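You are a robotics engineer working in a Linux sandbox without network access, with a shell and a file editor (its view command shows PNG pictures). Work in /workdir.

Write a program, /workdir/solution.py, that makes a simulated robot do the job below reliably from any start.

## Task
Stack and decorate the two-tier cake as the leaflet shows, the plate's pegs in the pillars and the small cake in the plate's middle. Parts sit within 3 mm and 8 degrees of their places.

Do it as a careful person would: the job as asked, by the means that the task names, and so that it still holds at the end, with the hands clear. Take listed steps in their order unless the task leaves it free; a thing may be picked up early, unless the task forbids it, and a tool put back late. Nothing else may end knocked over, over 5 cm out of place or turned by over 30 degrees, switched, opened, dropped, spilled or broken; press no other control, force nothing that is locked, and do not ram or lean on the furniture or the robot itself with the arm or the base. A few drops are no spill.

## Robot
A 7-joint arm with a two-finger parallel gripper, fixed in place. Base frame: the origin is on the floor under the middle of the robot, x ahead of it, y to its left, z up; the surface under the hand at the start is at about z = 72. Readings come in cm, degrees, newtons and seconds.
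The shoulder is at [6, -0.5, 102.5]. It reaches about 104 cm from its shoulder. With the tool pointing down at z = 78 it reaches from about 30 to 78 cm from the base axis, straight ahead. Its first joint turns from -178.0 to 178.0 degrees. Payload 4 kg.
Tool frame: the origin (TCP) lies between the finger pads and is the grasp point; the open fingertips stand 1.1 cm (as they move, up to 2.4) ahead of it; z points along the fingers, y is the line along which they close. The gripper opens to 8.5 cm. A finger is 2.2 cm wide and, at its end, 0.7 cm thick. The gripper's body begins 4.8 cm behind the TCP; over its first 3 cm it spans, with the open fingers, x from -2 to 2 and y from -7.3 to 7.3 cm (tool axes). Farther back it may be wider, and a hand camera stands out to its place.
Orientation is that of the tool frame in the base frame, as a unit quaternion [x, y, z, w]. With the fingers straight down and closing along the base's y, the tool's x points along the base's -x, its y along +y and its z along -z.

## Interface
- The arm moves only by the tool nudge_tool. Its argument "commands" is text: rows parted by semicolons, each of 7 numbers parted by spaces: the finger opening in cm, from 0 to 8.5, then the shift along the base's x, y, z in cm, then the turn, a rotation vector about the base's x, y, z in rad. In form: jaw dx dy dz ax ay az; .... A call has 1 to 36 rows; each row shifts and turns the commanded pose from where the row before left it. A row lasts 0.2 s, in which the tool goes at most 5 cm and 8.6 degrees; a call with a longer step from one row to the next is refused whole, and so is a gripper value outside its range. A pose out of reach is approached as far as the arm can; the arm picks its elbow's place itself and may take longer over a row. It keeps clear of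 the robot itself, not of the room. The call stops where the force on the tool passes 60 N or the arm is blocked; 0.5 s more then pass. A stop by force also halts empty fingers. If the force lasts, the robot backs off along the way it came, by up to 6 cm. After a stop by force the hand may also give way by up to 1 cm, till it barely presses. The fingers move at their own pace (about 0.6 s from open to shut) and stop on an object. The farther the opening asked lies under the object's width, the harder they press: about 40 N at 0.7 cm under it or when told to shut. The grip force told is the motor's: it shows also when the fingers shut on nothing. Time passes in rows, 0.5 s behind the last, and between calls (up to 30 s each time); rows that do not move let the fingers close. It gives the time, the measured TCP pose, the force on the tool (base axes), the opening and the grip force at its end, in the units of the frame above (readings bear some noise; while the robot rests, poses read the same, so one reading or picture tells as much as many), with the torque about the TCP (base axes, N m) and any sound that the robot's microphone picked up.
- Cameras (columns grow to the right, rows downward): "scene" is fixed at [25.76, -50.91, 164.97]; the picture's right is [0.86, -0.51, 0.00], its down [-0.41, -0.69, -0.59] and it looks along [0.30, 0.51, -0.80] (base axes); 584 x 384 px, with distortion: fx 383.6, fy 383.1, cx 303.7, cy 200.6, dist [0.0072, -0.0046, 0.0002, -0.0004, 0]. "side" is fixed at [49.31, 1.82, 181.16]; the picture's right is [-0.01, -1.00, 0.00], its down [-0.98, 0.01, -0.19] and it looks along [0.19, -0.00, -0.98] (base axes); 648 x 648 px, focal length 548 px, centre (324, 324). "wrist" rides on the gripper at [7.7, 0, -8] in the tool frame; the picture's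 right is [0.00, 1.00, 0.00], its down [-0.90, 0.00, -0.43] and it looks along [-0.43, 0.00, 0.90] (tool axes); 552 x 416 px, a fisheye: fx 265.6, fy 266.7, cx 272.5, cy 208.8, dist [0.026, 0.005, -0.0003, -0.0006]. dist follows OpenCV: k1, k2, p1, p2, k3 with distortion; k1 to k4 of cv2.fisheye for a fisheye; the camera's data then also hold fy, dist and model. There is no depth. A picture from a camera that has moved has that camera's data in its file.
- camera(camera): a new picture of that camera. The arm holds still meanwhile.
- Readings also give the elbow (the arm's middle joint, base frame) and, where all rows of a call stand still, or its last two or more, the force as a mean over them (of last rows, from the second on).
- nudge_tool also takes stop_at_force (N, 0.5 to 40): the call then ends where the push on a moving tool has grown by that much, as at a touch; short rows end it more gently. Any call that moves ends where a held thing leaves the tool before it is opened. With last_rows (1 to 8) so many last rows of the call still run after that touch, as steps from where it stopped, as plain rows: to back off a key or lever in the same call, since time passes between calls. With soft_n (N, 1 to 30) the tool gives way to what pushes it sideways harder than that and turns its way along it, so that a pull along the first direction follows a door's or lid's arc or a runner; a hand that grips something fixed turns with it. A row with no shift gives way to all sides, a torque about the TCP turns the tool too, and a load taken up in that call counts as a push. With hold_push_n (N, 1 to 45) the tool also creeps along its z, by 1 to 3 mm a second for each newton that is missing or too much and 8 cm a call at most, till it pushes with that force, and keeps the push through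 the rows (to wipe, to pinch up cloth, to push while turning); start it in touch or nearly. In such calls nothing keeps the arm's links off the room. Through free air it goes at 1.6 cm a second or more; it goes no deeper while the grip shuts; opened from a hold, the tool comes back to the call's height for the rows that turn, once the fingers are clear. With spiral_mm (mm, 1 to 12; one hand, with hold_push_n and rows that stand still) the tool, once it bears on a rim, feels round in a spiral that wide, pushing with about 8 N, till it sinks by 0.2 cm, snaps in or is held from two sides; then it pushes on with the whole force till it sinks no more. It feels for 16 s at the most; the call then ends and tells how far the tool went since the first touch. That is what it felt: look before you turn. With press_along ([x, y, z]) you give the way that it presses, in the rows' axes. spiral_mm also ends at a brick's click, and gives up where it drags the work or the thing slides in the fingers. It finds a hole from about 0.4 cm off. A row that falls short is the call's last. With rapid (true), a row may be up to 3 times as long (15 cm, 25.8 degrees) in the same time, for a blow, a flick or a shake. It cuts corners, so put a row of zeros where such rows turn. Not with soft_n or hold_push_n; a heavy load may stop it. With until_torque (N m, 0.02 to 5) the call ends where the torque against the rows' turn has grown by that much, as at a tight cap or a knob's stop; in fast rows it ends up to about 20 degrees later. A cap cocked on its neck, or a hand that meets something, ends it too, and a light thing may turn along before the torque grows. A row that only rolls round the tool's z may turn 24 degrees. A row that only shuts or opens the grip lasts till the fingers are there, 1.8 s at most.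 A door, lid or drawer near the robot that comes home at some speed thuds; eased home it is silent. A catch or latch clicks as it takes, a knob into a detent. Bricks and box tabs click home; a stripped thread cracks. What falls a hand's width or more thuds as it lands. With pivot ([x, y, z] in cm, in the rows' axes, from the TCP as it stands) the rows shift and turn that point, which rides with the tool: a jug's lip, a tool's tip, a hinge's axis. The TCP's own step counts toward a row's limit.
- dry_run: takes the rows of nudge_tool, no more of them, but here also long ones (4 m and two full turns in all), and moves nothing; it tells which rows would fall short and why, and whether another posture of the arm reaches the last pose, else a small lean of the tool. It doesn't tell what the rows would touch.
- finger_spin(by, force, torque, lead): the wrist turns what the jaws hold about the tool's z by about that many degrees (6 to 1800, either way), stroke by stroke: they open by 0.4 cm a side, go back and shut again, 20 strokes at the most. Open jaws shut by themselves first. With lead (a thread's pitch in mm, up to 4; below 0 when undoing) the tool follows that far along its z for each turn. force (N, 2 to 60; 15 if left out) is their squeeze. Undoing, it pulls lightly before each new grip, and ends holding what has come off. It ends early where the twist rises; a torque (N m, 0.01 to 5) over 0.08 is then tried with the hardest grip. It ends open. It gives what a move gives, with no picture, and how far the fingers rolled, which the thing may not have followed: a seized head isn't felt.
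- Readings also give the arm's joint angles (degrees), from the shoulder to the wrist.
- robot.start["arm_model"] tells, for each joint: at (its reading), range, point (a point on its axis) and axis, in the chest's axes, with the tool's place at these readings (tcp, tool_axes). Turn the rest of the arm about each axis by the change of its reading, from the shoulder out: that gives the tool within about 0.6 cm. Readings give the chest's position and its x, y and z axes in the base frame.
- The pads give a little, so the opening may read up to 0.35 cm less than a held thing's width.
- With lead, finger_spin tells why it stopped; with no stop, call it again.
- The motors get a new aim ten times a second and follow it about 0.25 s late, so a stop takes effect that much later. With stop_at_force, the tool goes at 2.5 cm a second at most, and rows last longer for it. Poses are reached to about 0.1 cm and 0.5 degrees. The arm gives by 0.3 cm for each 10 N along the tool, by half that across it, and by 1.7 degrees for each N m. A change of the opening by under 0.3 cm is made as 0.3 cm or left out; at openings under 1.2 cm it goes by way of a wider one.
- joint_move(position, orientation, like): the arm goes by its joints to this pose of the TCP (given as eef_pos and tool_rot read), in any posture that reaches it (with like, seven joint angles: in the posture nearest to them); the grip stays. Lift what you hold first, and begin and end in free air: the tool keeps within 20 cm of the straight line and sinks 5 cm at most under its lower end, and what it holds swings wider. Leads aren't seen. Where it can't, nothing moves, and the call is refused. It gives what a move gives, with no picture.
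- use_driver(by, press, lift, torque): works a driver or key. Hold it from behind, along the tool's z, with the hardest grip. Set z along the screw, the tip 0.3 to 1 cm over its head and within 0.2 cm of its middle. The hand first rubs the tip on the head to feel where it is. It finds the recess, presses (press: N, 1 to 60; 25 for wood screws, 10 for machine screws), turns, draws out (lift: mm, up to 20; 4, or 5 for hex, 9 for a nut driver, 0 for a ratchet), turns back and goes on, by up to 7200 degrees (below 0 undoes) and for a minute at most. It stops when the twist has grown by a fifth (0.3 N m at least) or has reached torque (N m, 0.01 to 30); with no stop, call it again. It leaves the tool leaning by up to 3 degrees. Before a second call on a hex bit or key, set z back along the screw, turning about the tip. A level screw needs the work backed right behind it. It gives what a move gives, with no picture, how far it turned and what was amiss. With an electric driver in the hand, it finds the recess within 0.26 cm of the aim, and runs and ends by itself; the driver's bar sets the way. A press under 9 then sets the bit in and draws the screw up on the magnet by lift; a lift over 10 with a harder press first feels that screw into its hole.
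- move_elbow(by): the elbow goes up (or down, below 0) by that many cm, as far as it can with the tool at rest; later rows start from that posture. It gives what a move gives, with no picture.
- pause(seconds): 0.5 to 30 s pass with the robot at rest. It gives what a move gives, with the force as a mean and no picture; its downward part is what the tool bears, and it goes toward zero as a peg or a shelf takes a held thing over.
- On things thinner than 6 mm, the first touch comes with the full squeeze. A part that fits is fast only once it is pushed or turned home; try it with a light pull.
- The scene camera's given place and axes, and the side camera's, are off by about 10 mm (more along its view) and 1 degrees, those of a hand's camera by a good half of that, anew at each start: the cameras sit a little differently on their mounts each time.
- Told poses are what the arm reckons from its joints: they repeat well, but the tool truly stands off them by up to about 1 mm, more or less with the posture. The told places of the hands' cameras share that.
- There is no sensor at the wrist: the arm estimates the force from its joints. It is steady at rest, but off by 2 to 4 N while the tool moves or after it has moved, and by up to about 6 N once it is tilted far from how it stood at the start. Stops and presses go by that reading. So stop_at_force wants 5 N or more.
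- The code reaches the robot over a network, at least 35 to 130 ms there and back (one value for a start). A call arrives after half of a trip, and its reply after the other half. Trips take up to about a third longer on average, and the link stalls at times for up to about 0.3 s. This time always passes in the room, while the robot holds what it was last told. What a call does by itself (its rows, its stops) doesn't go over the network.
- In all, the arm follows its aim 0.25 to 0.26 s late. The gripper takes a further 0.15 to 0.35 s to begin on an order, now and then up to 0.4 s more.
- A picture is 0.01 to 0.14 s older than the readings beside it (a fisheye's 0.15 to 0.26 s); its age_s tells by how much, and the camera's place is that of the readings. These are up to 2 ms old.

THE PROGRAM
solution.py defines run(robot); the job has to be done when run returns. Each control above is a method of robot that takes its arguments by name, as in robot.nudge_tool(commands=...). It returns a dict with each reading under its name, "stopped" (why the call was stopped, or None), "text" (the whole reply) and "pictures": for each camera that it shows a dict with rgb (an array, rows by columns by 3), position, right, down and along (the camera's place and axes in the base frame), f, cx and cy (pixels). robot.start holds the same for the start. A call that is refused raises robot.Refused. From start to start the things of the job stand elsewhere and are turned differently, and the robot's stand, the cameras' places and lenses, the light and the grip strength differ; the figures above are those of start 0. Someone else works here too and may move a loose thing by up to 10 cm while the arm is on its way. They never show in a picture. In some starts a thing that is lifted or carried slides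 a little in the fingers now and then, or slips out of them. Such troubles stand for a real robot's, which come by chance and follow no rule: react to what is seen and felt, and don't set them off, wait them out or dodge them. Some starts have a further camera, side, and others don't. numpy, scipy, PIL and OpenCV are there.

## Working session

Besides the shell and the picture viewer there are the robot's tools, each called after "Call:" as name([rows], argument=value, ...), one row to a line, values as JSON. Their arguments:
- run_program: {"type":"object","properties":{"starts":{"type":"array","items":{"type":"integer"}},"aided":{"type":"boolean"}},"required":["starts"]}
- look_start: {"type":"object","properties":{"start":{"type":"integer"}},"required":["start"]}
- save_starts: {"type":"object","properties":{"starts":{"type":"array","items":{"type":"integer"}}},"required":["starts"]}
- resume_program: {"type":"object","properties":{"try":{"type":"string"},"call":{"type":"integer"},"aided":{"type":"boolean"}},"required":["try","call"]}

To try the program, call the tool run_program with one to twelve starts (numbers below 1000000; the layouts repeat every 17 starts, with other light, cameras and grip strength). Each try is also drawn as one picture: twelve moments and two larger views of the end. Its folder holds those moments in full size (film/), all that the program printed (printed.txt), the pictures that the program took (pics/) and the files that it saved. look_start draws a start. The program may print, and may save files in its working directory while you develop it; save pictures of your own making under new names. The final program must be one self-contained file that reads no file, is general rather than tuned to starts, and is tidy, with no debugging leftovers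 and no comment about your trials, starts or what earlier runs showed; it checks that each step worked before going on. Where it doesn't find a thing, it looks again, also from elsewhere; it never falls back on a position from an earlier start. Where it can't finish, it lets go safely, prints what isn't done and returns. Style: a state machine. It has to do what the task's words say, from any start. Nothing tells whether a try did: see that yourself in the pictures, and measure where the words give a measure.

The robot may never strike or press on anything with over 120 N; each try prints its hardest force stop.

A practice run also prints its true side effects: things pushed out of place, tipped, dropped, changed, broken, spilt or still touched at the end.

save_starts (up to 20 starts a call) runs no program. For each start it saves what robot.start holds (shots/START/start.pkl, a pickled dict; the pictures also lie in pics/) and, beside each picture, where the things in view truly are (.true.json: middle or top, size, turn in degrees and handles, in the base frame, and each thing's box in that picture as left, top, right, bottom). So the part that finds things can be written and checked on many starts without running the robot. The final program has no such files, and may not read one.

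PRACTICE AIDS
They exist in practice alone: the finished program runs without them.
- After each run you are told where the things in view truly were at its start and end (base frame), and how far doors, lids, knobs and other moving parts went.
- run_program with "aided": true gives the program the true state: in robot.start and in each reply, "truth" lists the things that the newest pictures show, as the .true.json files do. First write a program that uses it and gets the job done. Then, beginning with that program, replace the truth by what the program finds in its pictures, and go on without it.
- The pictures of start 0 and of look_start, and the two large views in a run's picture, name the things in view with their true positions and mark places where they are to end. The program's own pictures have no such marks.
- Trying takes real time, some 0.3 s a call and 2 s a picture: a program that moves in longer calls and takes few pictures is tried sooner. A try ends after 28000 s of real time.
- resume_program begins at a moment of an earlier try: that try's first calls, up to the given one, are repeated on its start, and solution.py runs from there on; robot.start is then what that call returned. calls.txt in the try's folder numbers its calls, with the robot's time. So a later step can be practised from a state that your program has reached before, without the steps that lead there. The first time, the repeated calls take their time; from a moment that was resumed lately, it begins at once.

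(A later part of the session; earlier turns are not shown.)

```bash
cd /workdir && cat src/65_handler.py src/70_pincher.py
```

```text
# ---------------------------------------------------------------------- handling

class Handler:
    """What all ways of handling share. Each one can take, measure, put, park and let go of its parts."""
    ATTEMPTS = 4        # with one hold, before the part is laid down and taken anew

    def __init__(self, arm, scene, eyes):
        self.arm, self.scene, self.eyes = arm, scene, eyes
        self.hold = None        # the held part's pose in the tool's frame
        self.resting = False    # whether the held part stands on something
        self.tried = []         # the tool poses of earlier picks
        self.doubts = 0         # how often the tower did not show past the held part

    def easiest(self, parts):
        return parts[0]

    def blockers(self, part):
        """The loose parts that have to be moved aside before this one can be taken."""
        return []

    def holds(self):
        self.arm.rest()
        return self.arm.grips()

    def _repeats(self, tool, within):
        """How many earlier picks were made from about this pose."""
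        return sum(norm(tool.p - old.p) < within and norm(tool.turn_to(old)) < 0.3 for old in self.tried)

    def _holding(self, part, hold):
        self.scene.held, self.hold, self.arm.load = part, hold, part.kind.balls(hold)

    def forget(self):
        """Note that the hand is empty."""
        self.scene.held, self.hold, self.resting, self.arm.load = None, None, False, np.zeros((0, 4))

    def _confirm_still_there(self, part, views):
        before = part.middle
        if not self.eyes.refit(part, views + [self.eyes.look()]) or norm(part.middle - before) > 0.6:
            raise Setback(f'the {part.kind.name} has moved')

    def _tower_has_moved(self, view):
        """Whether the tower does not show past a wide part; as that may also hide it, this is believed only once."""
        missed = not self.eyes.confirms_tower(view, 0.2)
        self.doubts += missed
        return missed and self.doubts == 1

    def check(self, part):
        """Whether a part that has just been put sits in its place; if not, it counts as loose again."""
        pose = self.eyes.measure_placed(part)
        if pose is None:
            part.placed = False
            raise Setback(f'the {part.kind.name} is not seen in its place')
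        miss = part.kind.middle(pose) - part.middle
        part.placed = (norm(level(miss)) < (0.22 if part.kind is WREATH else 0.5) and abs(miss[2]) < 0.4
                       and angle_between(pose.z, UP) < 9)
        part.pose = part.pose.moved(level(miss)) if part.placed else pose
        return part.placed


@dataclass
class Grip:
    """A way to pinch a part across its axis; the camera is on the side of the part's top."""
    height: float           # where on the axis
    slant: float            # degrees by which the fingers point down the axis
    width: float
    cost: float = 0.0
    aside: float = 0.0      # how far the pinched spot lies from the pads' middle, towards the camera

    def pose(self, turn):
        R = axes(heading(turn, self.slant), heading(turn, self.slant - 90))
        return Pose(self.height * UP - R @ [self.aside, 0, fingertip(self.width) - 1.1], R)

    def bite(self, pose):
        """How far inside the pads' rim the pinched spot lies, with the tool at a pose in the part's frame."""
        x, _, z = pose.inverse()(self.height * UP)
        return min(fingertip(self.width) - z, PAD_HALF_WIDTH - abs(x))


GRIPS = {
    PILLAR: [Grip(4.8, 0, 1.76), Grip(5.5, 0, 1.76), Grip(4.1, 0, 1.76, 0.4), Grip(5.4, -7, 1.76, 0.3),
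             Grip(4.8, 12, 1.76, 0.1), Grip(4.6, 30, 1.76, 1.0), Grip(2.3, 0, 2.3, 1.2), Grip(0.9, 0, 1.0, 1.5),
             Grip(7.4, 0, 2.3, 1.5, -0.7)] + [Grip(7.4, slant, 2.3, 1.2) for slant in (-10, 0, 30, 60, 90)],
    ROSE: [Grip(3.4, slant, 3.57, abs(slant - 100) / 50) for slant in (-52, -45, 15, 30, 50, 70, 90, 100, 110)],
    WREATH: [Grip(0.8, slant, 5.6, (90 - slant) / 40, -(90 - slant) / 60) for slant in (90, 80, 70, 60)],
    HEART: [Grip(6.25, slant, 4.2, (slant / 40) ** 2, min((slant + 6) / 50, 0.45))
            for slant in (-18, -6, 5, 15, 30, 50)] + [Grip(2.2, slant, 1.6, 1.5) for slant in (-25, -6, 15)],
}
PRESS = {PILLAR: 0.8, ROSE: 0.8, WREATH: 0.6, HEART: 0.8}


def raised(tool, gaps, normal, floor):
    """The tool slid in the plane between its fingers till they stand above a floor at these openings."""
    balls = np.vstack([finger_balls(gap) for gap in gaps])
    lowest = (tool(balls[:, :3]) @ normal - balls[:, 3]).min()
    way = normal - tool.y * (tool.y @ normal)
    return tool.moved(way * max(floor - lowest, 0) / max(way @ normal, 0.2))


def backed(tool, distance):
    return tool.moved(-distance * tool.z)


@dataclass
class Pick:
    """A planned pick: the grip, the tool in the part's frame and the opening to come with."""
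    grip: Grip
    pose: Pose
    opening: float
    cost: float


class Pincher(Handler):
    """Handles the rose, the pillars, the wreath and the heart."""
    APPROACH = 7.0
    PROBES = (0, 0, 0.25, -0.25, 0, 0.45, -0.45)    # how far ahead of its place the heart is tried, one after the other
    ROSE_LAID = ((0, 2.35), (60, 1.3), (82, 1.9))   # tilt and height of the middle from which it settles on its side

    def __init__(self, arm, scene, eyes):
        super().__init__(arm, scene, eyes)
        self.grip = None        # how the part is pinched
        self.references = []    # views that show it in its measured hold
        self.probes = 0         # how often the heart has been tried on the cake

    def _tool_for(self, part, pick):
        tool = part.pose * pick.pose
        floor = self.scene.floor_under(tool([0, 0, fingertip(pick.grip.width)]))
        return raised(tool, [pick.grip.width, pick.opening], UP, floor + 0.12)

    def _seat_costs(self, part, hold, width, seats):
        """The tracks (hover, seat, retreat) that put a part held so at each seat, and their costs."""
        tools = [seat * hold.inverse() for seat in seats]
        tracks = [[tool.moved(4 * UP - 2 * level(tool.z)), tool, backed(tool, 2.5), backed(tool, 6)] for tool in tools]
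        edge_on = np.array([abs(seat.x[0]) for seat in seats]) * (part.kind is HEART)
        return tracks, self.arm.rate(tracks, self.scene.solids(part), hand_balls(width + 1.2), 0.05, 0.6) + edge_on

    def plan(self, part, to_place):
        """The best pick of a part, or None; with to_place, one from which it can be put in its place."""
        kind, picks = part.kind, []
        turns = azimuth_of(-UP @ part.pose.R) + np.arange(0, 360, 10)
        if kind is WREATH:
            turns = range(18, 360, 36)
        elif kind is HEART:
            turns = (90, -90) if part.pose.z[2] > 0.8 else turns[:1]
        for grip in GRIPS[kind]:
            pose, placing = grip.pose(0), 0.0
            if to_place:
                pose = raised(pose, [grip.width], UP, 0.3 if kind is WREATH else SPIGOT + 0.4)
                hold = (yawed(turns[0]) * pose).inverse()
                placing = self._seat_costs(part, hold, grip.width, self.scene.seats(kind))[1].min()
            picks += [Pick(grip, yawed(turn) * pose, grip.width + slack, grip.cost + placing + 0.4 * (slack < 1))
                      for turn in turns for slack in (1.5, 0.8)
                      if np.isfinite(placing) and (part.pose.R @ heading(turn, grip.slant))[2] < 0.1]
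        best = None
        for opening in {pick.opening for pick in picks}:
            group = [pick for pick in picks if pick.opening == opening]
            costs = self._pick_costs(part, group, hand_balls(opening))
            for index in cheapest(costs, 1):
                if best is None or costs[index] < best.cost:
                    best = group[index]
                    best.cost = costs[index]
        return best

    def _pick_costs(self, part, picks, balls):
        """The fingers may brush loose pillars aside, but nothing else; a pick that failed is not readily repeated."""
        scene = self.scene
        yielding = [other for other in scene.loose(PILLAR) if other is not part and other.pose.z[2] < 0.8]
        solids = scene.things(part, *yielding) + [lambda points, solid=solid: 0.4 + 0.5 * solid(points)
                                                  for other in yielding for solid in PILLAR.solids(other.pose)]
        tools = [self._tool_for(part, pick) for pick in picks]
        tracks = [[backed(tool, back) for back in (self.APPROACH, 2, 1, 0)] + [tool.moved(4 * UP)] for tool in tools]
        costs = self.arm.rate(tracks, solids, balls, 0.05, 0.7)
        for index, (pick, tool) in enumerate(zip(picks, tools)):
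            bite = pick.grip.bite(part.pose.inverse() * tool)
            costs[index] += pick.cost + 3 * abs(tool.y[2]) + 3 * self._repeats(tool, 0.6)
            costs[index] += 4 * max(0.8 - bite, 0) ** 2 if bite > 0.1 else np.inf
        return np.where(hand_clearance(scene.room(), tools, balls) > 0.05, costs, np.inf)

    def easiest(self, parts):
        return min(parts, key=lambda part: getattr(self.plan(part, True), 'cost', np.inf)) if parts[1:] else parts[0]

    def _topple(self, part):
        """Tip over the heart where it stands on its edge."""
        arm, scene = self.arm, self.scene
        lobe = level(part.pose(6 * UP)) + (part.middle[2] + 1.3 + fingertip(0)) * UP
        tracks = [[Pose(lobe + ahead * way + rise * UP, axes(-UP, heading(azimuth)))
                   for ahead, rise in ((-3, 6), (-3, 0), (0.7, 0), (0.7, 6))]
                  for way in (level(part.pose.y), -level(part.pose.y)) for azimuth in range(0, 360, 45)]
        arm.set_jaw(0.4)
        costs = arm.rate(tracks, scene.solids(part), hand_balls(0.4), 0.1, 1.5)
        costs += [overhang(scene.board, track[-1].p) / 2 for track in tracks]
        for pose in tracks[arm.travel_to_best(tracks, costs, scene.solids())][1:]:
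            arm.line(pose, 4)

    def take(self, part, to_place):
        arm, scene = self.arm, self.scene
        views = self.eyes.locate(part)
        if part.kind is HEART and is_on_edge(part.pose):
            self._topple(part)
            raise Setback('the heart had to be tipped over first')
        pick = to_place and self.plan(part, True) or self.plan(part, False)
        if pick is None:
            raise Setback(f'the {part.kind.name} cannot be reached')
        arm.set_jaw(pick.opening)
        tool = self._tool_for(part, pick)
        arm.travel([backed(tool, self.APPROACH), tool, tool.moved(4 * UP)], scene.solids())
        self._confirm_still_there(part, views)
        tool = self._tool_for(part, pick)
        self.tried.append(tool)
        arm.line(backed(tool, 3.5), 10)
        if arm.creep([backed(tool, left) for left in (1.2, 0.4, 0)], (0, 0, fingertip(pick.grip.width)), 2, 9) > 0.3:
            raise Setback(f'the fingers met something beside the {part.kind.name}')
        if not arm.pinch(pick.grip.width, PRESS[part.kind]):
            arm.set_jaw(pick.opening)
            raise Setback(f'the fingers missed the {part.kind.name}')
        self.grip = pick.grip
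        self._holding(part, arm.pose.inverse() * part.pose)
        arm.way_out = tool.moved(6 * UP)
        arm.line(tool.moved(3 * UP), 4)
        arm.line(arm.way_out, 10)

    def measure(self):
        """Show the held part against the bare board and fit it there."""
        arm, kind = self.arm, self.scene.held.kind
        tools = [Pose(R=R) for turn in (0, 60, -60)
                 for R in (spin(UP, turn) @ arm.pose.R, axes(heading(turn, 70), heading(turn)))]
        points = self.hold(np.vstack([circle(radius, z, 4) for radius, *ends in kind.drums for z in ends]))
        view = self.eyes.look_from(*self.eyes.show_over_board(tools, points))
        if not arm.grips():
            raise Setback(f'the {kind.name} has slipped out')
        best = self._fit_hold(view)
        if best is None:
            raise Setback(f'the {kind.name} is not seen between the fingers')
        self._holding(self.scene.held, best)
        self.references = [view]

    def _fit_hold(self, view):
        """The hold that a view confirms, the nearer to the expected one the better; None if there is none."""
        kind, best, best_merit = self.scene.held.kind, None, 0.5
        leeway = np.array({ROSE: [0.4, 0.08, 0.4, 2, 10, 15], WREATH: [0.4, 0.08, 0.4, 2, 10, 5],
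                           HEART: [0.4, 0.2, 0.4, 5, 10, 5], PILLAR: [0.4, 0.08, 0.4, 2, 10, 0.001]}[kind])
        twists = {ROSE: [spin(UP, 24), spin(UP, -24)], HEART: [spin(EY, 10), spin(EY, -10)]}.get(kind, [])
        pinched = self.grip.height * UP
        for tilt, slide in itertools.product((0, 15, -15, 30, -30, 50, -50, 70, -70), (0, 0.8, -0.8, 1.6)):
            for twist in (np.eye(3), *twists):
                guess = self.hold.turned(spin(EY, tilt), self.hold(pinched))
                guess = view.tool * guess.moved(slide * guess.z) * Pose().turned(twist, pinched)
                frame = axes(guess.z, np.cross(view.tool.y, guess.z))
                pose, shares = fit(kind, guess, [view], leeway, frame, (14, 9, 5, 3, 2.5))
                hold = view.tool.inverse() * pose
                merit = shares[0] - min(angle_between(hold.z, self.hold.z) / 100, 0.15)
                if merit > best_merit:
                    best, best_merit = hold, merit
            if best_merit > 0.72:
                break
        if best and kind is ROSE and hides_tip(view, view.tool * best):
            pose = tip_matched(view, view.tool * best)
            pose = fit(ROSE, pose, [view], np.array([0.3, 0.08, 0.3, 1, 0.3, 15]), view.tool.R, (4, 2.5))[0]
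            best = view.tool.inverse() * tip_matched(view, pose)
        return best

    def _has_shifted(self, view, pixels):
        return all(drift(self.scene.held.kind, self.hold, before, view) > pixels for before in self.references)

    def _follow_roll(self, view, most):
        """Take up how the heart has rolled between the pads, by so many degrees at most; False if it is not so."""
        pinched = self.grip.height * UP
        held = view.tool * self.hold
        guesses = [held * Pose().turned(spin(EY, roll), pinched) for roll in (0, 3, -3, 6, -6, 10, -10)]
        leeway = np.array([0.15, 0.1, 0.15, 3, 3, 1])
        pose, shares = best_fit(fit(HEART, guess, [view], leeway, guess.R, (5, 3, 2.5)) for guess in guesses)
        aside, ahead, along = held.inverse()(pose.p)
        roll = -math.degrees(aside / self.grip.height)
        if shares[0] < 0.6 or abs(roll) > most or abs(ahead) > 0.42 or abs(along) > 0.35:
            return False
        self._holding(self.scene.held, self.hold * Pose().turned(spin(EY, roll), pinched))
        return True

    def _confirm_hold(self, view, roll):
        """Make sure that the part still sits as it was measured; the heart may have rolled by some degrees."""
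        kind = self.scene.held.kind
        if not (kind is HEART and self._follow_roll(view, roll)) and self._has_shifted(view, 1.2):
            raise Setback(f'the {kind.name} has slid in the fingers')
        self.references.append(view)

    def _is_firm(self):
        """Whether the part lies well enough between the pads to be put in."""
        kind, (aside, _, ahead) = self.scene.held.kind, self.hold(self.grip.height * UP)
        if kind is HEART:
            return abs(aside) < 0.9 and abs(self.hold.z[1]) < 0.3
        return kind is not PILLAR or ahead < fingertip(self.arm.gap) - 0.3

    def put(self):
        """Put the held part in its place; False if this hold does not allow that."""
        arm, scene, eyes, part = self.arm, self.scene, self.eyes, self.scene.held
        if not self._is_firm():
            return False
        if part.kind is HEART and self.probes:
            eyes.measure_top_tier()
        tracks, costs = self._seat_costs(part, self.hold, arm.gap, scene.seats(part.kind))
        if not cheapest(costs, 1):
            return False
        index = arm.travel_to_best(tracks, costs, scene.solids())
        view = eyes.look()
        if not eyes.confirms_tower(view):
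            if not eyes.confirms_tower(eyes.look_at(scene.large.top, 26, ignore=scene.parts)):
                eyes.find_tower()
                raise Setback('the large cake is not where it was')
            arm.travel(tracks[index], scene.solids())
            view = eyes.look()
        self._confirm_hold(view, 13)
        seat = scene.seats(part.kind)[index]
        tool = seat * self.hold.inverse()
        arm.way_out = tool.moved((1.7 if part.kind is WREATH else 3.5) * UP)
        arm.line(arm.way_out, 6)
        if part.kind is WREATH:
            left = arm.lower(tool, self.hold.p, (1.2, 0.6, 0.1))
        elif part.kind is HEART:
            left = self._plant(seat)
        else:
            left = self._insert(tool)
        if self._has_shifted(eyes.look(), 7) or left > 0.3:
            raise Setback(f'the {part.kind.name} does not go in')
        part.pose, part.placed, self.resting = seat, True, True
        return True

    def _insert(self, tool):
        """Lower a spigot into its hole, going on where it only rubs; gives how far short it ends."""
        arm = self.arm
        left = arm.lower(tool, self.hold.p, (3.0, 2.6, 2.2, 1.5, 0.8, 0.1))
        for _ in range(2):
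            inside = left < SPIGOT - 0.5
            if left < 0.25 or not inside and arm.force[2] > 2 or self._has_shifted(self.eyes.look(), 4):
                break
            left = arm.lower(tool, self.hold.p, (left / 2, 0.1), force=12 if inside else 6)
        return left

    def _plant(self, seat):
        """Lower the heart into its hole; a tip that misses presses the soft cake, and the wreath on it, down."""
        arm = self.arm
        goal = seat.moved(self.PROBES[self.probes % len(self.PROBES)] * np.cross(arm.pose.y, UP))

        def lower(*heights):
            return arm.lower(goal * self.hold.inverse(), self.hold.p, heights)

        lower(3.0, 2.6, 2.25)
        before = self.eyes.look()
        self._confirm_hold(before, 3)
        self.probes += 1
        left = lower(2.15, 1.7, 1.35)
        if sinking(self.scene.placed(WREATH)[0].pose, before, self.eyes.look()) > 0.22 or left > 0.25:
            raise Setback('the heart misses its hole')
        return lower(0.7, 0.1)

    def park(self):
        """Lay the held part on a free spot of the board."""
        arm, scene, part = self.arm, self.scene, self.scene.held
        ways = self.ROSE_LAID if part.kind is ROSE else [rest[:2] for rest in part.kind.rests]
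        for drop in (0.15, 0.7, 1.4):
            rests = [part.kind.resting((middle + drop) * UP, 0, tilt) * yawed(roll) for tilt, middle in ways
                     for roll in range(0, 360 if tilt else 1, 180 if part.kind is HEART else 30)]
            rests = sorted(rests, key=lambda rest: (rest * self.hold.inverse()).z[2])[:2]
            seats = [upright(spot, yaw) * rest
                     for spot in scene.free_spots() for yaw in range(0, 360, 30) for rest in rests]
            tracks, costs = self._seat_costs(part, self.hold, arm.gap, seats)
            if cheapest(costs, 1):
                break
        index = arm.travel_to_best(tracks, costs, scene.solids())
        arm.line(tracks[index][1].moved(UP), 6)
        arm.lower(tracks[index][1], self.hold.p, (0.4, 0), 0.8)
        part.pose, self.resting = seats[index].moved(-drop * UP), True

    def let_go(self):
        arm = self.arm
        arm.way_out = backed(arm.pose, 6)
        arm.set_jaw(self.grip.width + 1.2)
        self.forget()
        arm.rest()
        arm.line(backed(arm.pose, 2.5), 4)
        arm.line(arm.way_out, 10)
```

```bash
cd /workdir && cat src/60_scene.py
```

```text
# ---------------------------------------------------------------------- the scene

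@dataclass(eq=False)
class Part:
    kind: Kind
    pose: Pose
    placed: bool = False

    @property
    def middle(self):
        return self.kind.middle(self.pose)

    @property
    def top(self):
        return self.pose([0, 0, self.kind.height])


class Scene:
    """Where things were last seen, and the solids that the arm has to keep off."""
    WANTED = {SMALL: 1, PLATE: 1, ROSE: 1, WREATH: 1, HEART: 1, PILLAR: 4}

    def __init__(self):
        self.board = self.large = self.held = None
        self.parts, self.holders = [], []
        self.stand, self.furniture = box(Pose(), (-20, -17, 0), (20, 17, 87)), []
        self.unseen = [box(Pose(), (-100, -100, 0), (100, 100, 88))]

    def set_board(self, board):
        self.board = board
        self.holders = [Part(HOLDER, board * Pose(place), True) for place in HOLDER_PLACES]

    def furnish(self, view):
        """The board lies on a table with a post at its far right, a laden bench behind it and a cart at its right."""
        behind = steel_edge(view, self.board.p + 15.5 * UP, EX, 19.7) - 0.3
        right = 0.2 - steel_edge(view, self.board.p + 14.3 * UP, -EY, 39.8)
        table = [((-23, -42, -30), (23, 42, TABLE_TOP - BOARD_TOP))]
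        post = [((20.3, -44, -30), (30, -34, 200)), ((18, -48, 44), (30, -28, 200))]
        bench = [((behind, -60, -30), (80, 60, 16)), ((25, -60, -30), (80, 60, 33)), ((30, -60, -30), (80, 60, 200))]
        cart = [((-40, -90, -30), (40, right - 0.8, 14)), ((-40, -90, 10.5), (40, right, 14.7)),
                ((-40, -90, -30), (40, right - 3, 19))]
        self.furniture = [box(Pose(self.board.p), *corners) for corners in table + post + bench + cart]

    def cover(self):
        """Keep the arm over everything that may stand on the table, till it has been seen."""
        self.unseen = [box(self.board, (-23, -42, -30), (23, 42, 9))]

    def move_tower(self, pose):
        """Put the large cake at a pose, with all that has been placed on it."""
        change = pose * self.large.pose.inverse()
        for part in self.parts:
            if part.placed:
                part.pose = change * part.pose

    def tower(self):
        """The large cake with the wide parts on it, as one kind of part."""
        local = self.large.pose.inverse()
        return replace(LARGE, pieces=[(local * part.pose)(piece) for kind in (LARGE, PLATE, SMALL)
                                      for part in self.placed(kind) for piece in kind.pieces[:2 - (kind is PLATE)]])

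    def move_top_tier(self, shift):
        for part in self.parts:
            if part.placed and part.kind in (SMALL, WREATH, HEART):
                part.pose = part.pose.moved(shift)

    def move_board(self, shift):
        """Shift the board with all that is on it."""
        self.set_board(self.board.moved(shift))
        for part in self.parts:
            if part is not self.held:
                part.pose = part.pose.moved(shift)

    def loose(self, kind):
        return [part for part in self.parts if part.kind is kind and not part.placed]

    def placed(self, kind):
        return [part for part in self.parts if part.kind is kind and part.placed]

    def lacks(self, kind):
        """Whether a part of this kind has not been found."""
        return len(self.loose(kind) + self.placed(kind)) < self.WANTED[kind]

    def holes(self):
        return self.large.pose(HOLES + LARGE_HEIGHT * UP)

    def is_free(self, hole):
        return not any(norm(level(part.pose.p - hole)) < 1.5 for part in self.placed(ROSE) + self.placed(PILLAR))

    def base_of(self, kind):
        """The placed part that a part of this kind goes on; for the plate, the cake under its pillars."""
        return self.placed({SMALL: PLATE, WREATH: SMALL, HEART: SMALL}.get(kind, LARGE))[0]

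    def seats(self, kind):
        """The poses, all equally right, that the next part of a kind may end in."""
        if kind is PILLAR:
            place = max((hole for hole in self.holes()[1:] if self.is_free(hole)), key=norm) - SPIGOT * UP
        elif kind is PLATE:
            place = np.mean([pillar.top for pillar in self.placed(PILLAR)], axis=0) - PEG * UP
        else:
            place = self.base_of(kind).top - (SPIGOT if kind in (ROSE, HEART) else 0) * UP
        yaws = range(0, 360, 90 if kind in (PLATE, HEART) else 15)
        return [upright(place, azimuth_of(self.large.pose.x) + yaw) for yaw in yaws]

    def free_spots(self, count=8):
        """The roomiest places on the board, away from the way that the small cake has to go."""
        spots = grid(self.board, *(BOARD_HALF - 7), 3).reshape(-1, 3)
        room = np.minimum(clearance(self.things(), spots[:, None] + UP, 0.0), 9 - overhang(self.board, spots) / 10)
        for cake in self.loose(SMALL):
            room -= 5 * (norm(spots - cake.pose.p) < 24)
        return spots[cheapest(-room, count)]

    def floor_under(self, point):
        """The height of the top that lies under a point."""
        tops = [part.top[2] for part in self.parts if part.placed and part.kind in (LARGE, PLATE, SMALL)
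                and part.top[2] < point[2] + 1 and norm(level(point - part.top)) < part.kind.drums[-1][0] + 1]
        return max(tops, default=BOARD_TOP if overhang(self.board, point) < 1 else TABLE_TOP)

    def room(self):
        board = [box(self.board, (*-BOARD_HALF, -1), (*BOARD_HALF, 0))] if self.board else []
        return [self.stand] + self.furniture + board

    def things(self, *without):
        parts = [part for part in self.parts + self.holders if part is not self.held and part not in without]
        return self.unseen + [solid for part in parts for solid in part.kind.solids(part.pose)]

    def solids(self, *without):
        return self.room() + self.things(*without)


class Eyes:
    """Moves the wrist camera about, measures things and keeps the scene up to date."""

    def __init__(self, arm, scene):
        self.arm, self.scene, self.camera = arm, scene, Camera(arm)
        self.surveys = 0

    def look(self):
        return self.camera.look()

    def look_from(self, poses, costs):
        """Take a picture from the best of some tool poses."""
        tracks, solids = [[pose] for pose in poses], self.scene.solids()
        self.arm.travel_to_best(tracks, costs + self.arm.rate(tracks, solids, self.arm.balls(), 1.5, 3), solids)
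        return self.look()

    def look_like(self, target, distance, azimuth, lean, sight):
        """Take a picture from about a given viewpoint."""
        changes = np.array(list(itertools.product((0, 3, 6), (0, 15, -15, 30, -30, 50, -50), (0, 10, -10, 20, -20))))
        poses = [viewpoint(target, distance + far, azimuth + turn, lean + tip, sight) for far, turn, tip in changes]
        return self.look_from(poses, np.abs(changes) @ [1 / 4, 1 / 30, 1 / 20])

    def look_at(self, target, distance, side=UP, off=0.0, ignore=()):
        """Take a picture of a point, unobstructed, from off degrees beside the direction side."""
        options = np.array(list(itertools.product((0, 4, 9), range(-150, 181, 30), (-20, 0, 14, 28, 42))))
        poses = [viewpoint(target, distance + far, azimuth, lean, 14) for far, azimuth, lean in options]
        sights = np.array([pose(CAMERA_SEAT) - target for pose in poses])
        lines = target + np.linspace(0.15, 1, 12)[:, None] * sights[:, None]
        hidden = clearance(self.scene.things(*ignore), lines, 1.0) < 0
        astray = np.abs(np.degrees(np.arccos(np.clip(unit(sights) @ unit(side), -1, 1))) - off)
        turns = np.array([norm(self.arm.pose.turn_to(pose)) for pose in poses])
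        steep = unit(sights)[:, 2] > 0.68
        return self.look_from(poses, options[:, 0] / 8 + astray / 15 + turns / 6 + 3 * hidden + 3 * ~steep)

    def survey(self):
        """Look over the whole table and find the board, the large cake and all loose parts."""
        scene = self.scene
        views = [] if scene.board else [self._find_board()]
        scene.cover()
        aside = (0, 5, -5)[self.surveys % 3]
        self.surveys += 1
        for ahead, left in ((6, 25), (-9, 25), (-9, 0), (6, 0), (6, -25), (-9, -25)):
            views.append(self.look_like(scene.board((ahead + aside / 2, left + aside, 0)), 30, 3 * aside, 12, 12))
        if scene.large is None:
            self._calibrate(views)
        scene.set_board(fit_board(scene.board, views[-6:]))
        self._find_parts(views[-6:])
        scene.unseen = []

    def _find_board(self):
        for azimuth, height in ((0, 112), (20, 116), (-20, 116)):
            self.arm.travel([Pose((48, -4, height), axes(heading(azimuth, 72), heading(azimuth)))], self.scene.solids())
            view = self.look()
            board = find_board(view)
            if board:
                self.scene.set_board(fit_board(board, [view]))
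                self.scene.furnish(view)
                return view
        raise Setback('the board is not seen')

    def _calibrate(self, views):
        guess = self.scene.board.moved(LARGE_HEIGHT * UP)
        tops = [hole_sightings(view, guess.moved(ahead * guess.x + left * guess.y))[0] for view in views[-4:-2]
                for ahead, left in itertools.product((0, -4.5, 4.5, -9, 9), (0, -4.5, 4.5, -9, 9))]
        top = next((top for top in tops if top), None)
        if top is None:
            raise Setback('the large cake is not seen')
        close = [self.look_like(top.p, distance, azimuth_of(top.p) + azimuth, lean, sight)
                 for distance, azimuth, lean, sight in ((20, 0, 10, 12), (16, 75, 0, 5), (18, 75, 40, 10),
                                                        (18, 0, 40, 10), (18, -75, 40, 10), (16, -75, 0, 5))]
        top = calibrate(self.camera, close + nearest_views(views, top.p, 7), top)
        self.scene.large = Part(LARGE, top.moved(-LARGE_HEIGHT * UP), True)
        self.scene.parts.append(self.scene.large)

    def _find_parts(self, views):
        scene, search = self.scene, Search(views, self.scene.board)
        self._follow_tower(views)
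        scene.parts = [part for part in scene.parts if part.placed]
        for part in scene.parts:
            search.blank(part.kind, part.pose)
        for kind, count in scene.WANTED.items():
            if kind is PILLAR:
                for holder in scene.holders:
                    search.blank(HOLDER, holder.pose)
            for _ in range(count - len(scene.placed(kind))):
                pose = search.find(kind)
                if pose:
                    scene.parts.append(Part(kind, pose))

    def _follow_tower(self, views):
        """Follow the large cake if it no longer stands where it stood."""
        scene, old = self.scene, self.scene.large.pose
        near = nearest_views(views, scene.large.middle, 4) or views
        pose, shares = fit(scene.tower(), old, near, np.array([0.5, 0.5, 0.1, 0.1, 0.1, 0.1]))
        if shares.mean() < 0.4:
            pose = Search(views, scene.board).find(LARGE) or old
        if norm(level(pose.p - old.p)) > 0.3:
            pose = old.moved(level(pose.p - old.p))
            scene.move_tower(pose * yawed(ring_turn(near, pose.moved(LARGE_HEIGHT * UP))))

    def find_tower(self):
        self._follow_tower(self.two_views(self.scene.large, far=28))

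    def refit(self, part, views, least=0.6):
        """Fit a resting part in views; False, and nothing changed, if one of them does not confirm it."""
        pose, shares = settle(part.kind, part.pose, views)
        confirmed = shares.mean() > least and shares.min() > least - 0.15
        if confirmed:
            part.pose = laid_flat(part.kind, pose, views)
        return confirmed

    def two_views(self, part, side=UP, far=None):
        """Two pictures of a part, 35 degrees apart, from close by or from a given distance."""
        distance = far or 13 + 0.6 * part.kind.size
        first = self.look_at(part.middle, distance, side, 10, [part])
        return [first, self.look_at(part.middle, distance, first.pose.p - part.middle, 35, [part])]

    def locate(self, part):
        """Measure a loose part and its neighbours from close by; gives the views."""
        views = self.two_views(part)
        if not self.refit(part, views):
            raise Setback(f'the {part.kind.name} is not where it was')
        for other in self.scene.parts:
            if other is not part and not other.placed and norm(other.middle - part.middle) < 11:
                self.refit(other, views)
        return views

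    def find_on_tower(self, kind):
        """A part that has been left at or beside its place, or None."""
        scene = self.scene
        seat = scene.seats(kind)[0]
        if kind is PILLAR:
            views = self.two_views(Part(kind, scene.large.pose.moved(LARGE_HEIGHT * UP)), far=22)
            poses = [self._standing_pillar(upright(hole - SPIGOT * UP), views)
                     for hole in scene.holes()[1:] if scene.is_free(hole)]
            return next((Part(kind, pose, True) for pose in poses if pose), None)
        views = self.two_views(Part(kind, seat))
        shifts = grid(Pose(), 4, 4, 1).reshape(-1, 3)
        pose, shares = best_fit(settle(kind, seat.moved(shift), views) for shift in shifts)
        return Part(kind, pose, kind is SMALL) if shares.min() > 0.6 else None

    @staticmethod
    def _standing_pillar(pose, views):
        """The pose of a pillar near this one, by the hole in its top; None unless both views agree on it."""
        first, second = (dot_offsets(view, pose([PILLAR.height * UP]), 1.2)[0] for view in views)
        return pose.moved((first + second) / 2) if norm(first - second) < 0.25 else None

    def measure_placed(self, part):
        """The pose of a part that should stand in its place, or None if it is not seen there."""
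        for side in (UP, heading(120, -60), heading(240, -60)):
            views = self.two_views(part, side)
            if part.kind in (ROSE, PILLAR):
                self.follow_holes(views[0])
            if part.kind is PILLAR:
                pose = self._standing_pillar(part.pose, views)
            else:
                pose, shares = settle(part.kind, part.pose, views)
                pose = pose if shares.mean() > 0.45 else None
            if pose:
                return pose
        return None

    def measure_top_tier(self):
        """Look straight down on the small cake; gives the shift that centres it, and its wreath, on the plate."""
        scene = self.scene
        cake, plate = scene.placed(SMALL)[0], scene.placed(PLATE)[0]
        view = self.look_at(cake.top, 14, ignore=scene.parts)
        sliding = np.array([0.6, 0.6, 0.05, 0.1, 0.1, 0.001])
        pose, shares = fit(PLATE, plate.pose, [view], sliding, reaches=(18, 12, 8, 5, 3, 2.5))
        if shares[0] < 0.5:
            raise Setback('the rim of the plate is not seen')
        scene.move_tower(scene.large.pose.moved(level(pose.p - plate.pose.p)))
        shift = hole_offset(view, cake.pose, 1.0 if scene.placed(WREATH) else 3.0)
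        for wreath in scene.placed(WREATH):
            pose, shares = best_fit(fit(WREATH, wreath.pose * yawed(yaw), [view], sliding + [0, 0, 0, 0, 0, 10])
                                    for yaw in (0, 12, -12))
            seen = level(pose.p - wreath.pose.p) if shares[0] > 0.5 else None
            if scene.placed(HEART):         # it covers the hole
                shift = seen
            elif seen is not None and shift is not None:
                wreath.pose = wreath.pose.moved(seen - shift)
        if shift is None:
            raise Setback('the small cake is not seen on the plate')
        scene.move_top_tier(shift)
        return level(plate.pose.p - np.mean([part.pose.p for part in [cake] + scene.placed(WREATH)], axis=0))

    def follow_holes(self, view):
        """Correct the large cake's place by the open holes that a view shows from above, if they agree."""
        scene = self.scene
        holes = [hole for hole in scene.holes() if scene.is_free(hole) and angle_between(view.pose.p - hole, UP) < 45]
        offsets = dot_offsets(view, np.array(holes), 0.8) if holes else np.zeros((0, 3))
        offsets = offsets[~np.isnan(offsets[:, 0])]
        if len(offsets) == 1 and norm(offsets[0]) < 0.25 or len(offsets) > 1 and offsets.std(0).max() < 0.15:
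            scene.move_tower(scene.large.pose.moved(np.median(offsets, axis=0)))

    def confirms_tower(self, view, least=0.33):
        """Whether a view shows the tower where it is thought to stand."""
        if not self.scene.placed(PLATE):
            self.follow_holes(view)
        leeway = np.array([0.1, 0.1, 0.1, 0.3, 0.3, 0.001])
        return fit(self.scene.tower(), self.scene.large.pose, [view], leeway, reaches=(4, 2.5))[1][0] > least

    def show_over_board(self, tools, points, heights=(7, 12)):
        """Poses with these tool orientations that show points (tool frame) against bare board, and their costs."""
        scene = self.scene
        spots = grid(scene.board, *(BOARD_HALF - 5), 4).reshape(-1, 3)
        sight = unit(points.mean(0) - CAMERA_SEAT)
        poses = [Pose(spot + tool.R @ (sight * height / (tool.R @ sight)[2] - points.mean(0)), tool.R)
                 for tool in tools for spot in spots for height in heights if (tool.R @ sight)[2] < -0.4]
        eyes = np.array([pose(CAMERA_SEAT) for pose in poses])[:, None]
        rays = np.array([pose(points) for pose in poses]) - eyes
        ground = eyes + rays * (BOARD_TOP - eyes[..., 2:]) / np.minimum(rays[..., 2:], -0.1)
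        lines = ground[:, :, None] + np.linspace(0, 0.45, 6)[:, None] * (eyes - ground)[:, :, None]
        bare = np.minimum(clearance(scene.things(), lines, 0.0), -overhang(scene.board, ground))
        effort = [norm(pose.p - self.arm.pose.p) / 30 + norm(self.arm.pose.turn_to(pose)) for pose in poses]
        return poses, 4 * np.clip(1 - bare / 2, 0, 1).mean(1) + effort
```

```bash
cd /workdir && cat src/90_job.py && sed -n '800,900p' runs/061_start133/calls.txt | cut -c1-170
```

```text
# ---------------------------------------------------------------------- the job

class Job:
    """The state machine: each state does its work and gives the next state, or None at the end."""
    ORDER = (ROSE, PILLAR, PLATE, SMALL, WREATH, HEART)
    PATIENCE = 15       # setbacks without progress after which the job is given up
    MOST_STEPS = 300

    def __init__(self, robot):
        self.troubles = (Setback, robot.Refused, ValueError, cv2.error)     # the last two: a fit is left without data
        self.arm, self.scene = Arm(robot), Scene()
        self.eyes = Eyes(self.arm, self.scene)
        tools = self.arm, self.scene, self.eyes
        self.handlers = dict.fromkeys(self.ORDER, Pincher(*tools))
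        self.handlers.update({PLATE: PlateTongs(*tools), SMALL: CakeFork(*tools)})
        self.part, self.to_place = None, True       # the part at hand, and whether it goes to its place or aside
        self.centred = True                         # nothing has touched the small cake since it was centred
        self.setbacks = self.attempts = 0

    @property
    def handler(self):
        return self.handlers[self.part.kind]

    def missing(self):
        """The kinds of parts that are not all placed, in the leaflet's order."""
        return [kind for kind in self.ORDER if len(self.scene.placed(kind)) < self.scene.WANTED[kind]]

    def run(self):
        state = self.survey
        for step in itertools.count():
            if step > self.MOST_STEPS or self.setbacks >= self.PATIENCE:
                state = self.finish
            try:
                state = state()
            except self.troubles as trouble:
                print(f'Setback: {trouble}.')
                self.setbacks += 1
                state = self.recover
            if state is None:
                return

    def survey(self):
        """Look over the table, a second time from other places if a part is not found."""
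        self.eyes.survey()
        if any(map(self.scene.lacks, self.ORDER)):
            self.eyes.survey()
        return self.search if any(map(self.scene.lacks, self.missing()[:1])) else self.choose

    def choose(self):
        """Choose the next part by the leaflet, or one that is in its way."""
        if not self.centred and self.setbacks < 4:
            return self.centre
        if not self.missing():
            return self.finish
        kind = self.missing()[0]
        if not self.scene.loose(kind):
            return self.search
        part = self.handlers[kind].easiest(self.scene.loose(kind))
        blockers = self.handlers[kind].blockers(part)
        self.part, self.to_place = (blockers[0], False) if blockers else (part, True)
        return self.take

    def search(self):
        """Look on the tower for a part that is not seen on the table."""
        kind = self.missing()[0]
        part = self.eyes.find_on_tower(kind)
        if part:
            self.scene.parts.append(part)
            self.centred &= kind is not SMALL
        elif not self.scene.loose(kind):
            raise Setback(f'no {kind.name} is seen')
        return self.choose

    def take(self):
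        self.attempts = 0
        self.handler.take(self.part, self.to_place)
        return self.measure

    def measure(self):
        """Find how the part sits in the hand."""
        self.attempts += 1
        self.handler.measure()
        return self.put if self.to_place else self.park

    def put(self):
        self.centred &= not self.scene.placed(PLATE)
        return self.release if self.handler.put() else self.park

    def park(self):
        """Lay the part aside, to take it anew later."""
        self.setbacks += self.to_place
        self.handler.park()
        return self.release

    def release(self):
        self.handler.let_go()
        return self.check if self.part.placed else self.survey

    def check(self):
        if not self.handler.check(self.part):
            print(f'Setback: the {self.part.kind.name} does not sit in its place.')
            self.setbacks += 3
            return self.choose
        self.setbacks = 0
        return self.survey if self.part.kind is SMALL else self.choose

    def centre(self):
        self.handlers[SMALL].centre()
        self.centred = True
        return self.choose

    def recover(self):
        """Get the hand into free air; then go on with the part if it is still held, else look again."""
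        if self.scene.held and self.handler.resting:
            return self.release
        self.arm.withdraw()
        if self.scene.held:
            if self.handler.holds():
                return self.measure if self.attempts < self.handler.ATTEMPTS else self.park
            self.handler.forget()
        return self.survey

    def finish(self):
        """Set down what may still be held, get the hand clear and tell what is left undone."""
        for step in (self.arm.withdraw, self._set_down, self._lower_and_open, self._stand_clear):
            try:
                step()
            except self.troubles as trouble:
                print(f'Setback: {trouble}.')
        left = [kind.name for kind in self.missing()] + ['centring the small cake'] * (not self.centred)
        print('Not done: ' + ', '.join(left) + '.' if left else 'The cake is stacked and decorated.')

    def _set_down(self):
        if self.scene.held:
            if not self.handler.resting:
                self.handler.park()
            self.handler.let_go()

    def _lower_and_open(self):
        if self.scene.held:
            if not self.handler.resting:
                self.arm.feel(self.arm.aim.moved(-30 * UP), 2.5, 6)
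            self.arm.set_jaw(self.arm.gap + 1.5)
            self.handler.forget()

    def _stand_clear(self):
        if self.scene.large:
            self.eyes.look_at(self.scene.large.top + 14 * UP, 22)


def run(robot):
    Job(robot).run()
800 1277.8 s pause
801 1277.9 s camera
802 1279.8 s joint_move
803 1280.6 s nudge_tool
804 1281.7 s pause
805 1281.8 s camera
806 1285.4 s joint_move
807 1286.2 s nudge_tool
808 1287.3 s pause
809 1287.4 s camera
810 1288.8 s joint_move
811 1291.5 s joint_move
812 1292.7 s joint_move
813 1293.5 s nudge_tool
814 1294.6 s pause
815 1294.7 s camera
816 1295.9 s joint_move
817 1298.4 s joint_move
818 1299.5 s joint_move
819 1300.4 s nudge_tool
820 1301.5 s pause
821 1301.6 s camera
822 1303.5 s joint_move
823 1304.4 s nudge_tool
824 1305.5 s pause
825 1305.7 s camera
826 1310.6 s joint_move
827 1311.4 s nudge_tool
828 1312.5 s pause
829 1312.6 s camera
830 1313.8 s joint_move
831 1319.4 s joint_move
832 1320.8 s joint_move
833 1321.6 s nudge_tool
834 1322.7 s pause
835 1322.8 s camera
836 1323.7 s nudge_tool
837 1326.0 s nudge_tool
838 1327.8 s joint_move
839 1336.0 s joint_move
840 1337.7 s joint_move
841 1338.5 s nudge_tool
842 1339.6 s pause
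843 1339.7 s camera
844 1341.6 s joint_move
845 1342.4 s nudge_tool
846 1343.5 s pause
847 1343.6 s camera
848 1347.7 s joint_move
849 1348.6 s nudge_tool
850 1349.7 s pause
851 1349.8 s camera
852 1351.7 s joint_move
853 1353.6 s joint_move
854 1354.9 s joint_move
855 1355.7 s nudge_tool
856 1356.8 s pause
857 1356.9 s camera
858 1360.1 s joint_move
859 1360.9 s nudge_tool
860 1362.0 s pause
861 1362.1 s camera
862 1363.9 s joint_move
863 1364.7 s nudge_tool
864 1365.8 s pause
865 1365.9 s camera
866 1370.2 s joint_move
867 1371.0 s nudge_tool
868 1372.2 s pause
869 1372.3 s camera
870 1373.6 s joint_move
871 1379.2 s joint_move
872 1380.3 s joint_move
873 1381.1 s nudge_tool
874 1382.3 s pause
875 1382.5 s camera
876 1383.4 s nudge_tool
877 1385.7 s nudge_tool
878 1387.4 s joint_move
879 1395.2 s joint_move
880 1396.3 s joint_move
881 1397.1 s nudge_tool
882 1398.2 s pause
883 1398.3 s camera
884 1400.2 s joint_move
885 1401.0 s nudge_tool
886 1402.2 s pause
887 1402.3 s camera
888 1406.2 s joint_move
889 1407.0 s nudge_tool
890 1408.1 s pause
891 1408.2 s camera
892 1409.6 s joint_move
893 1413.3 s joint_move
894 1414.5 s joint_move
895 1415.3 s nudge_tool
896 1416.4 s pause
897 1416.5 s camera
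898 1419.1 s joint_move
899 1419.9 s nudge_tool
900 1421.0 s pause
```

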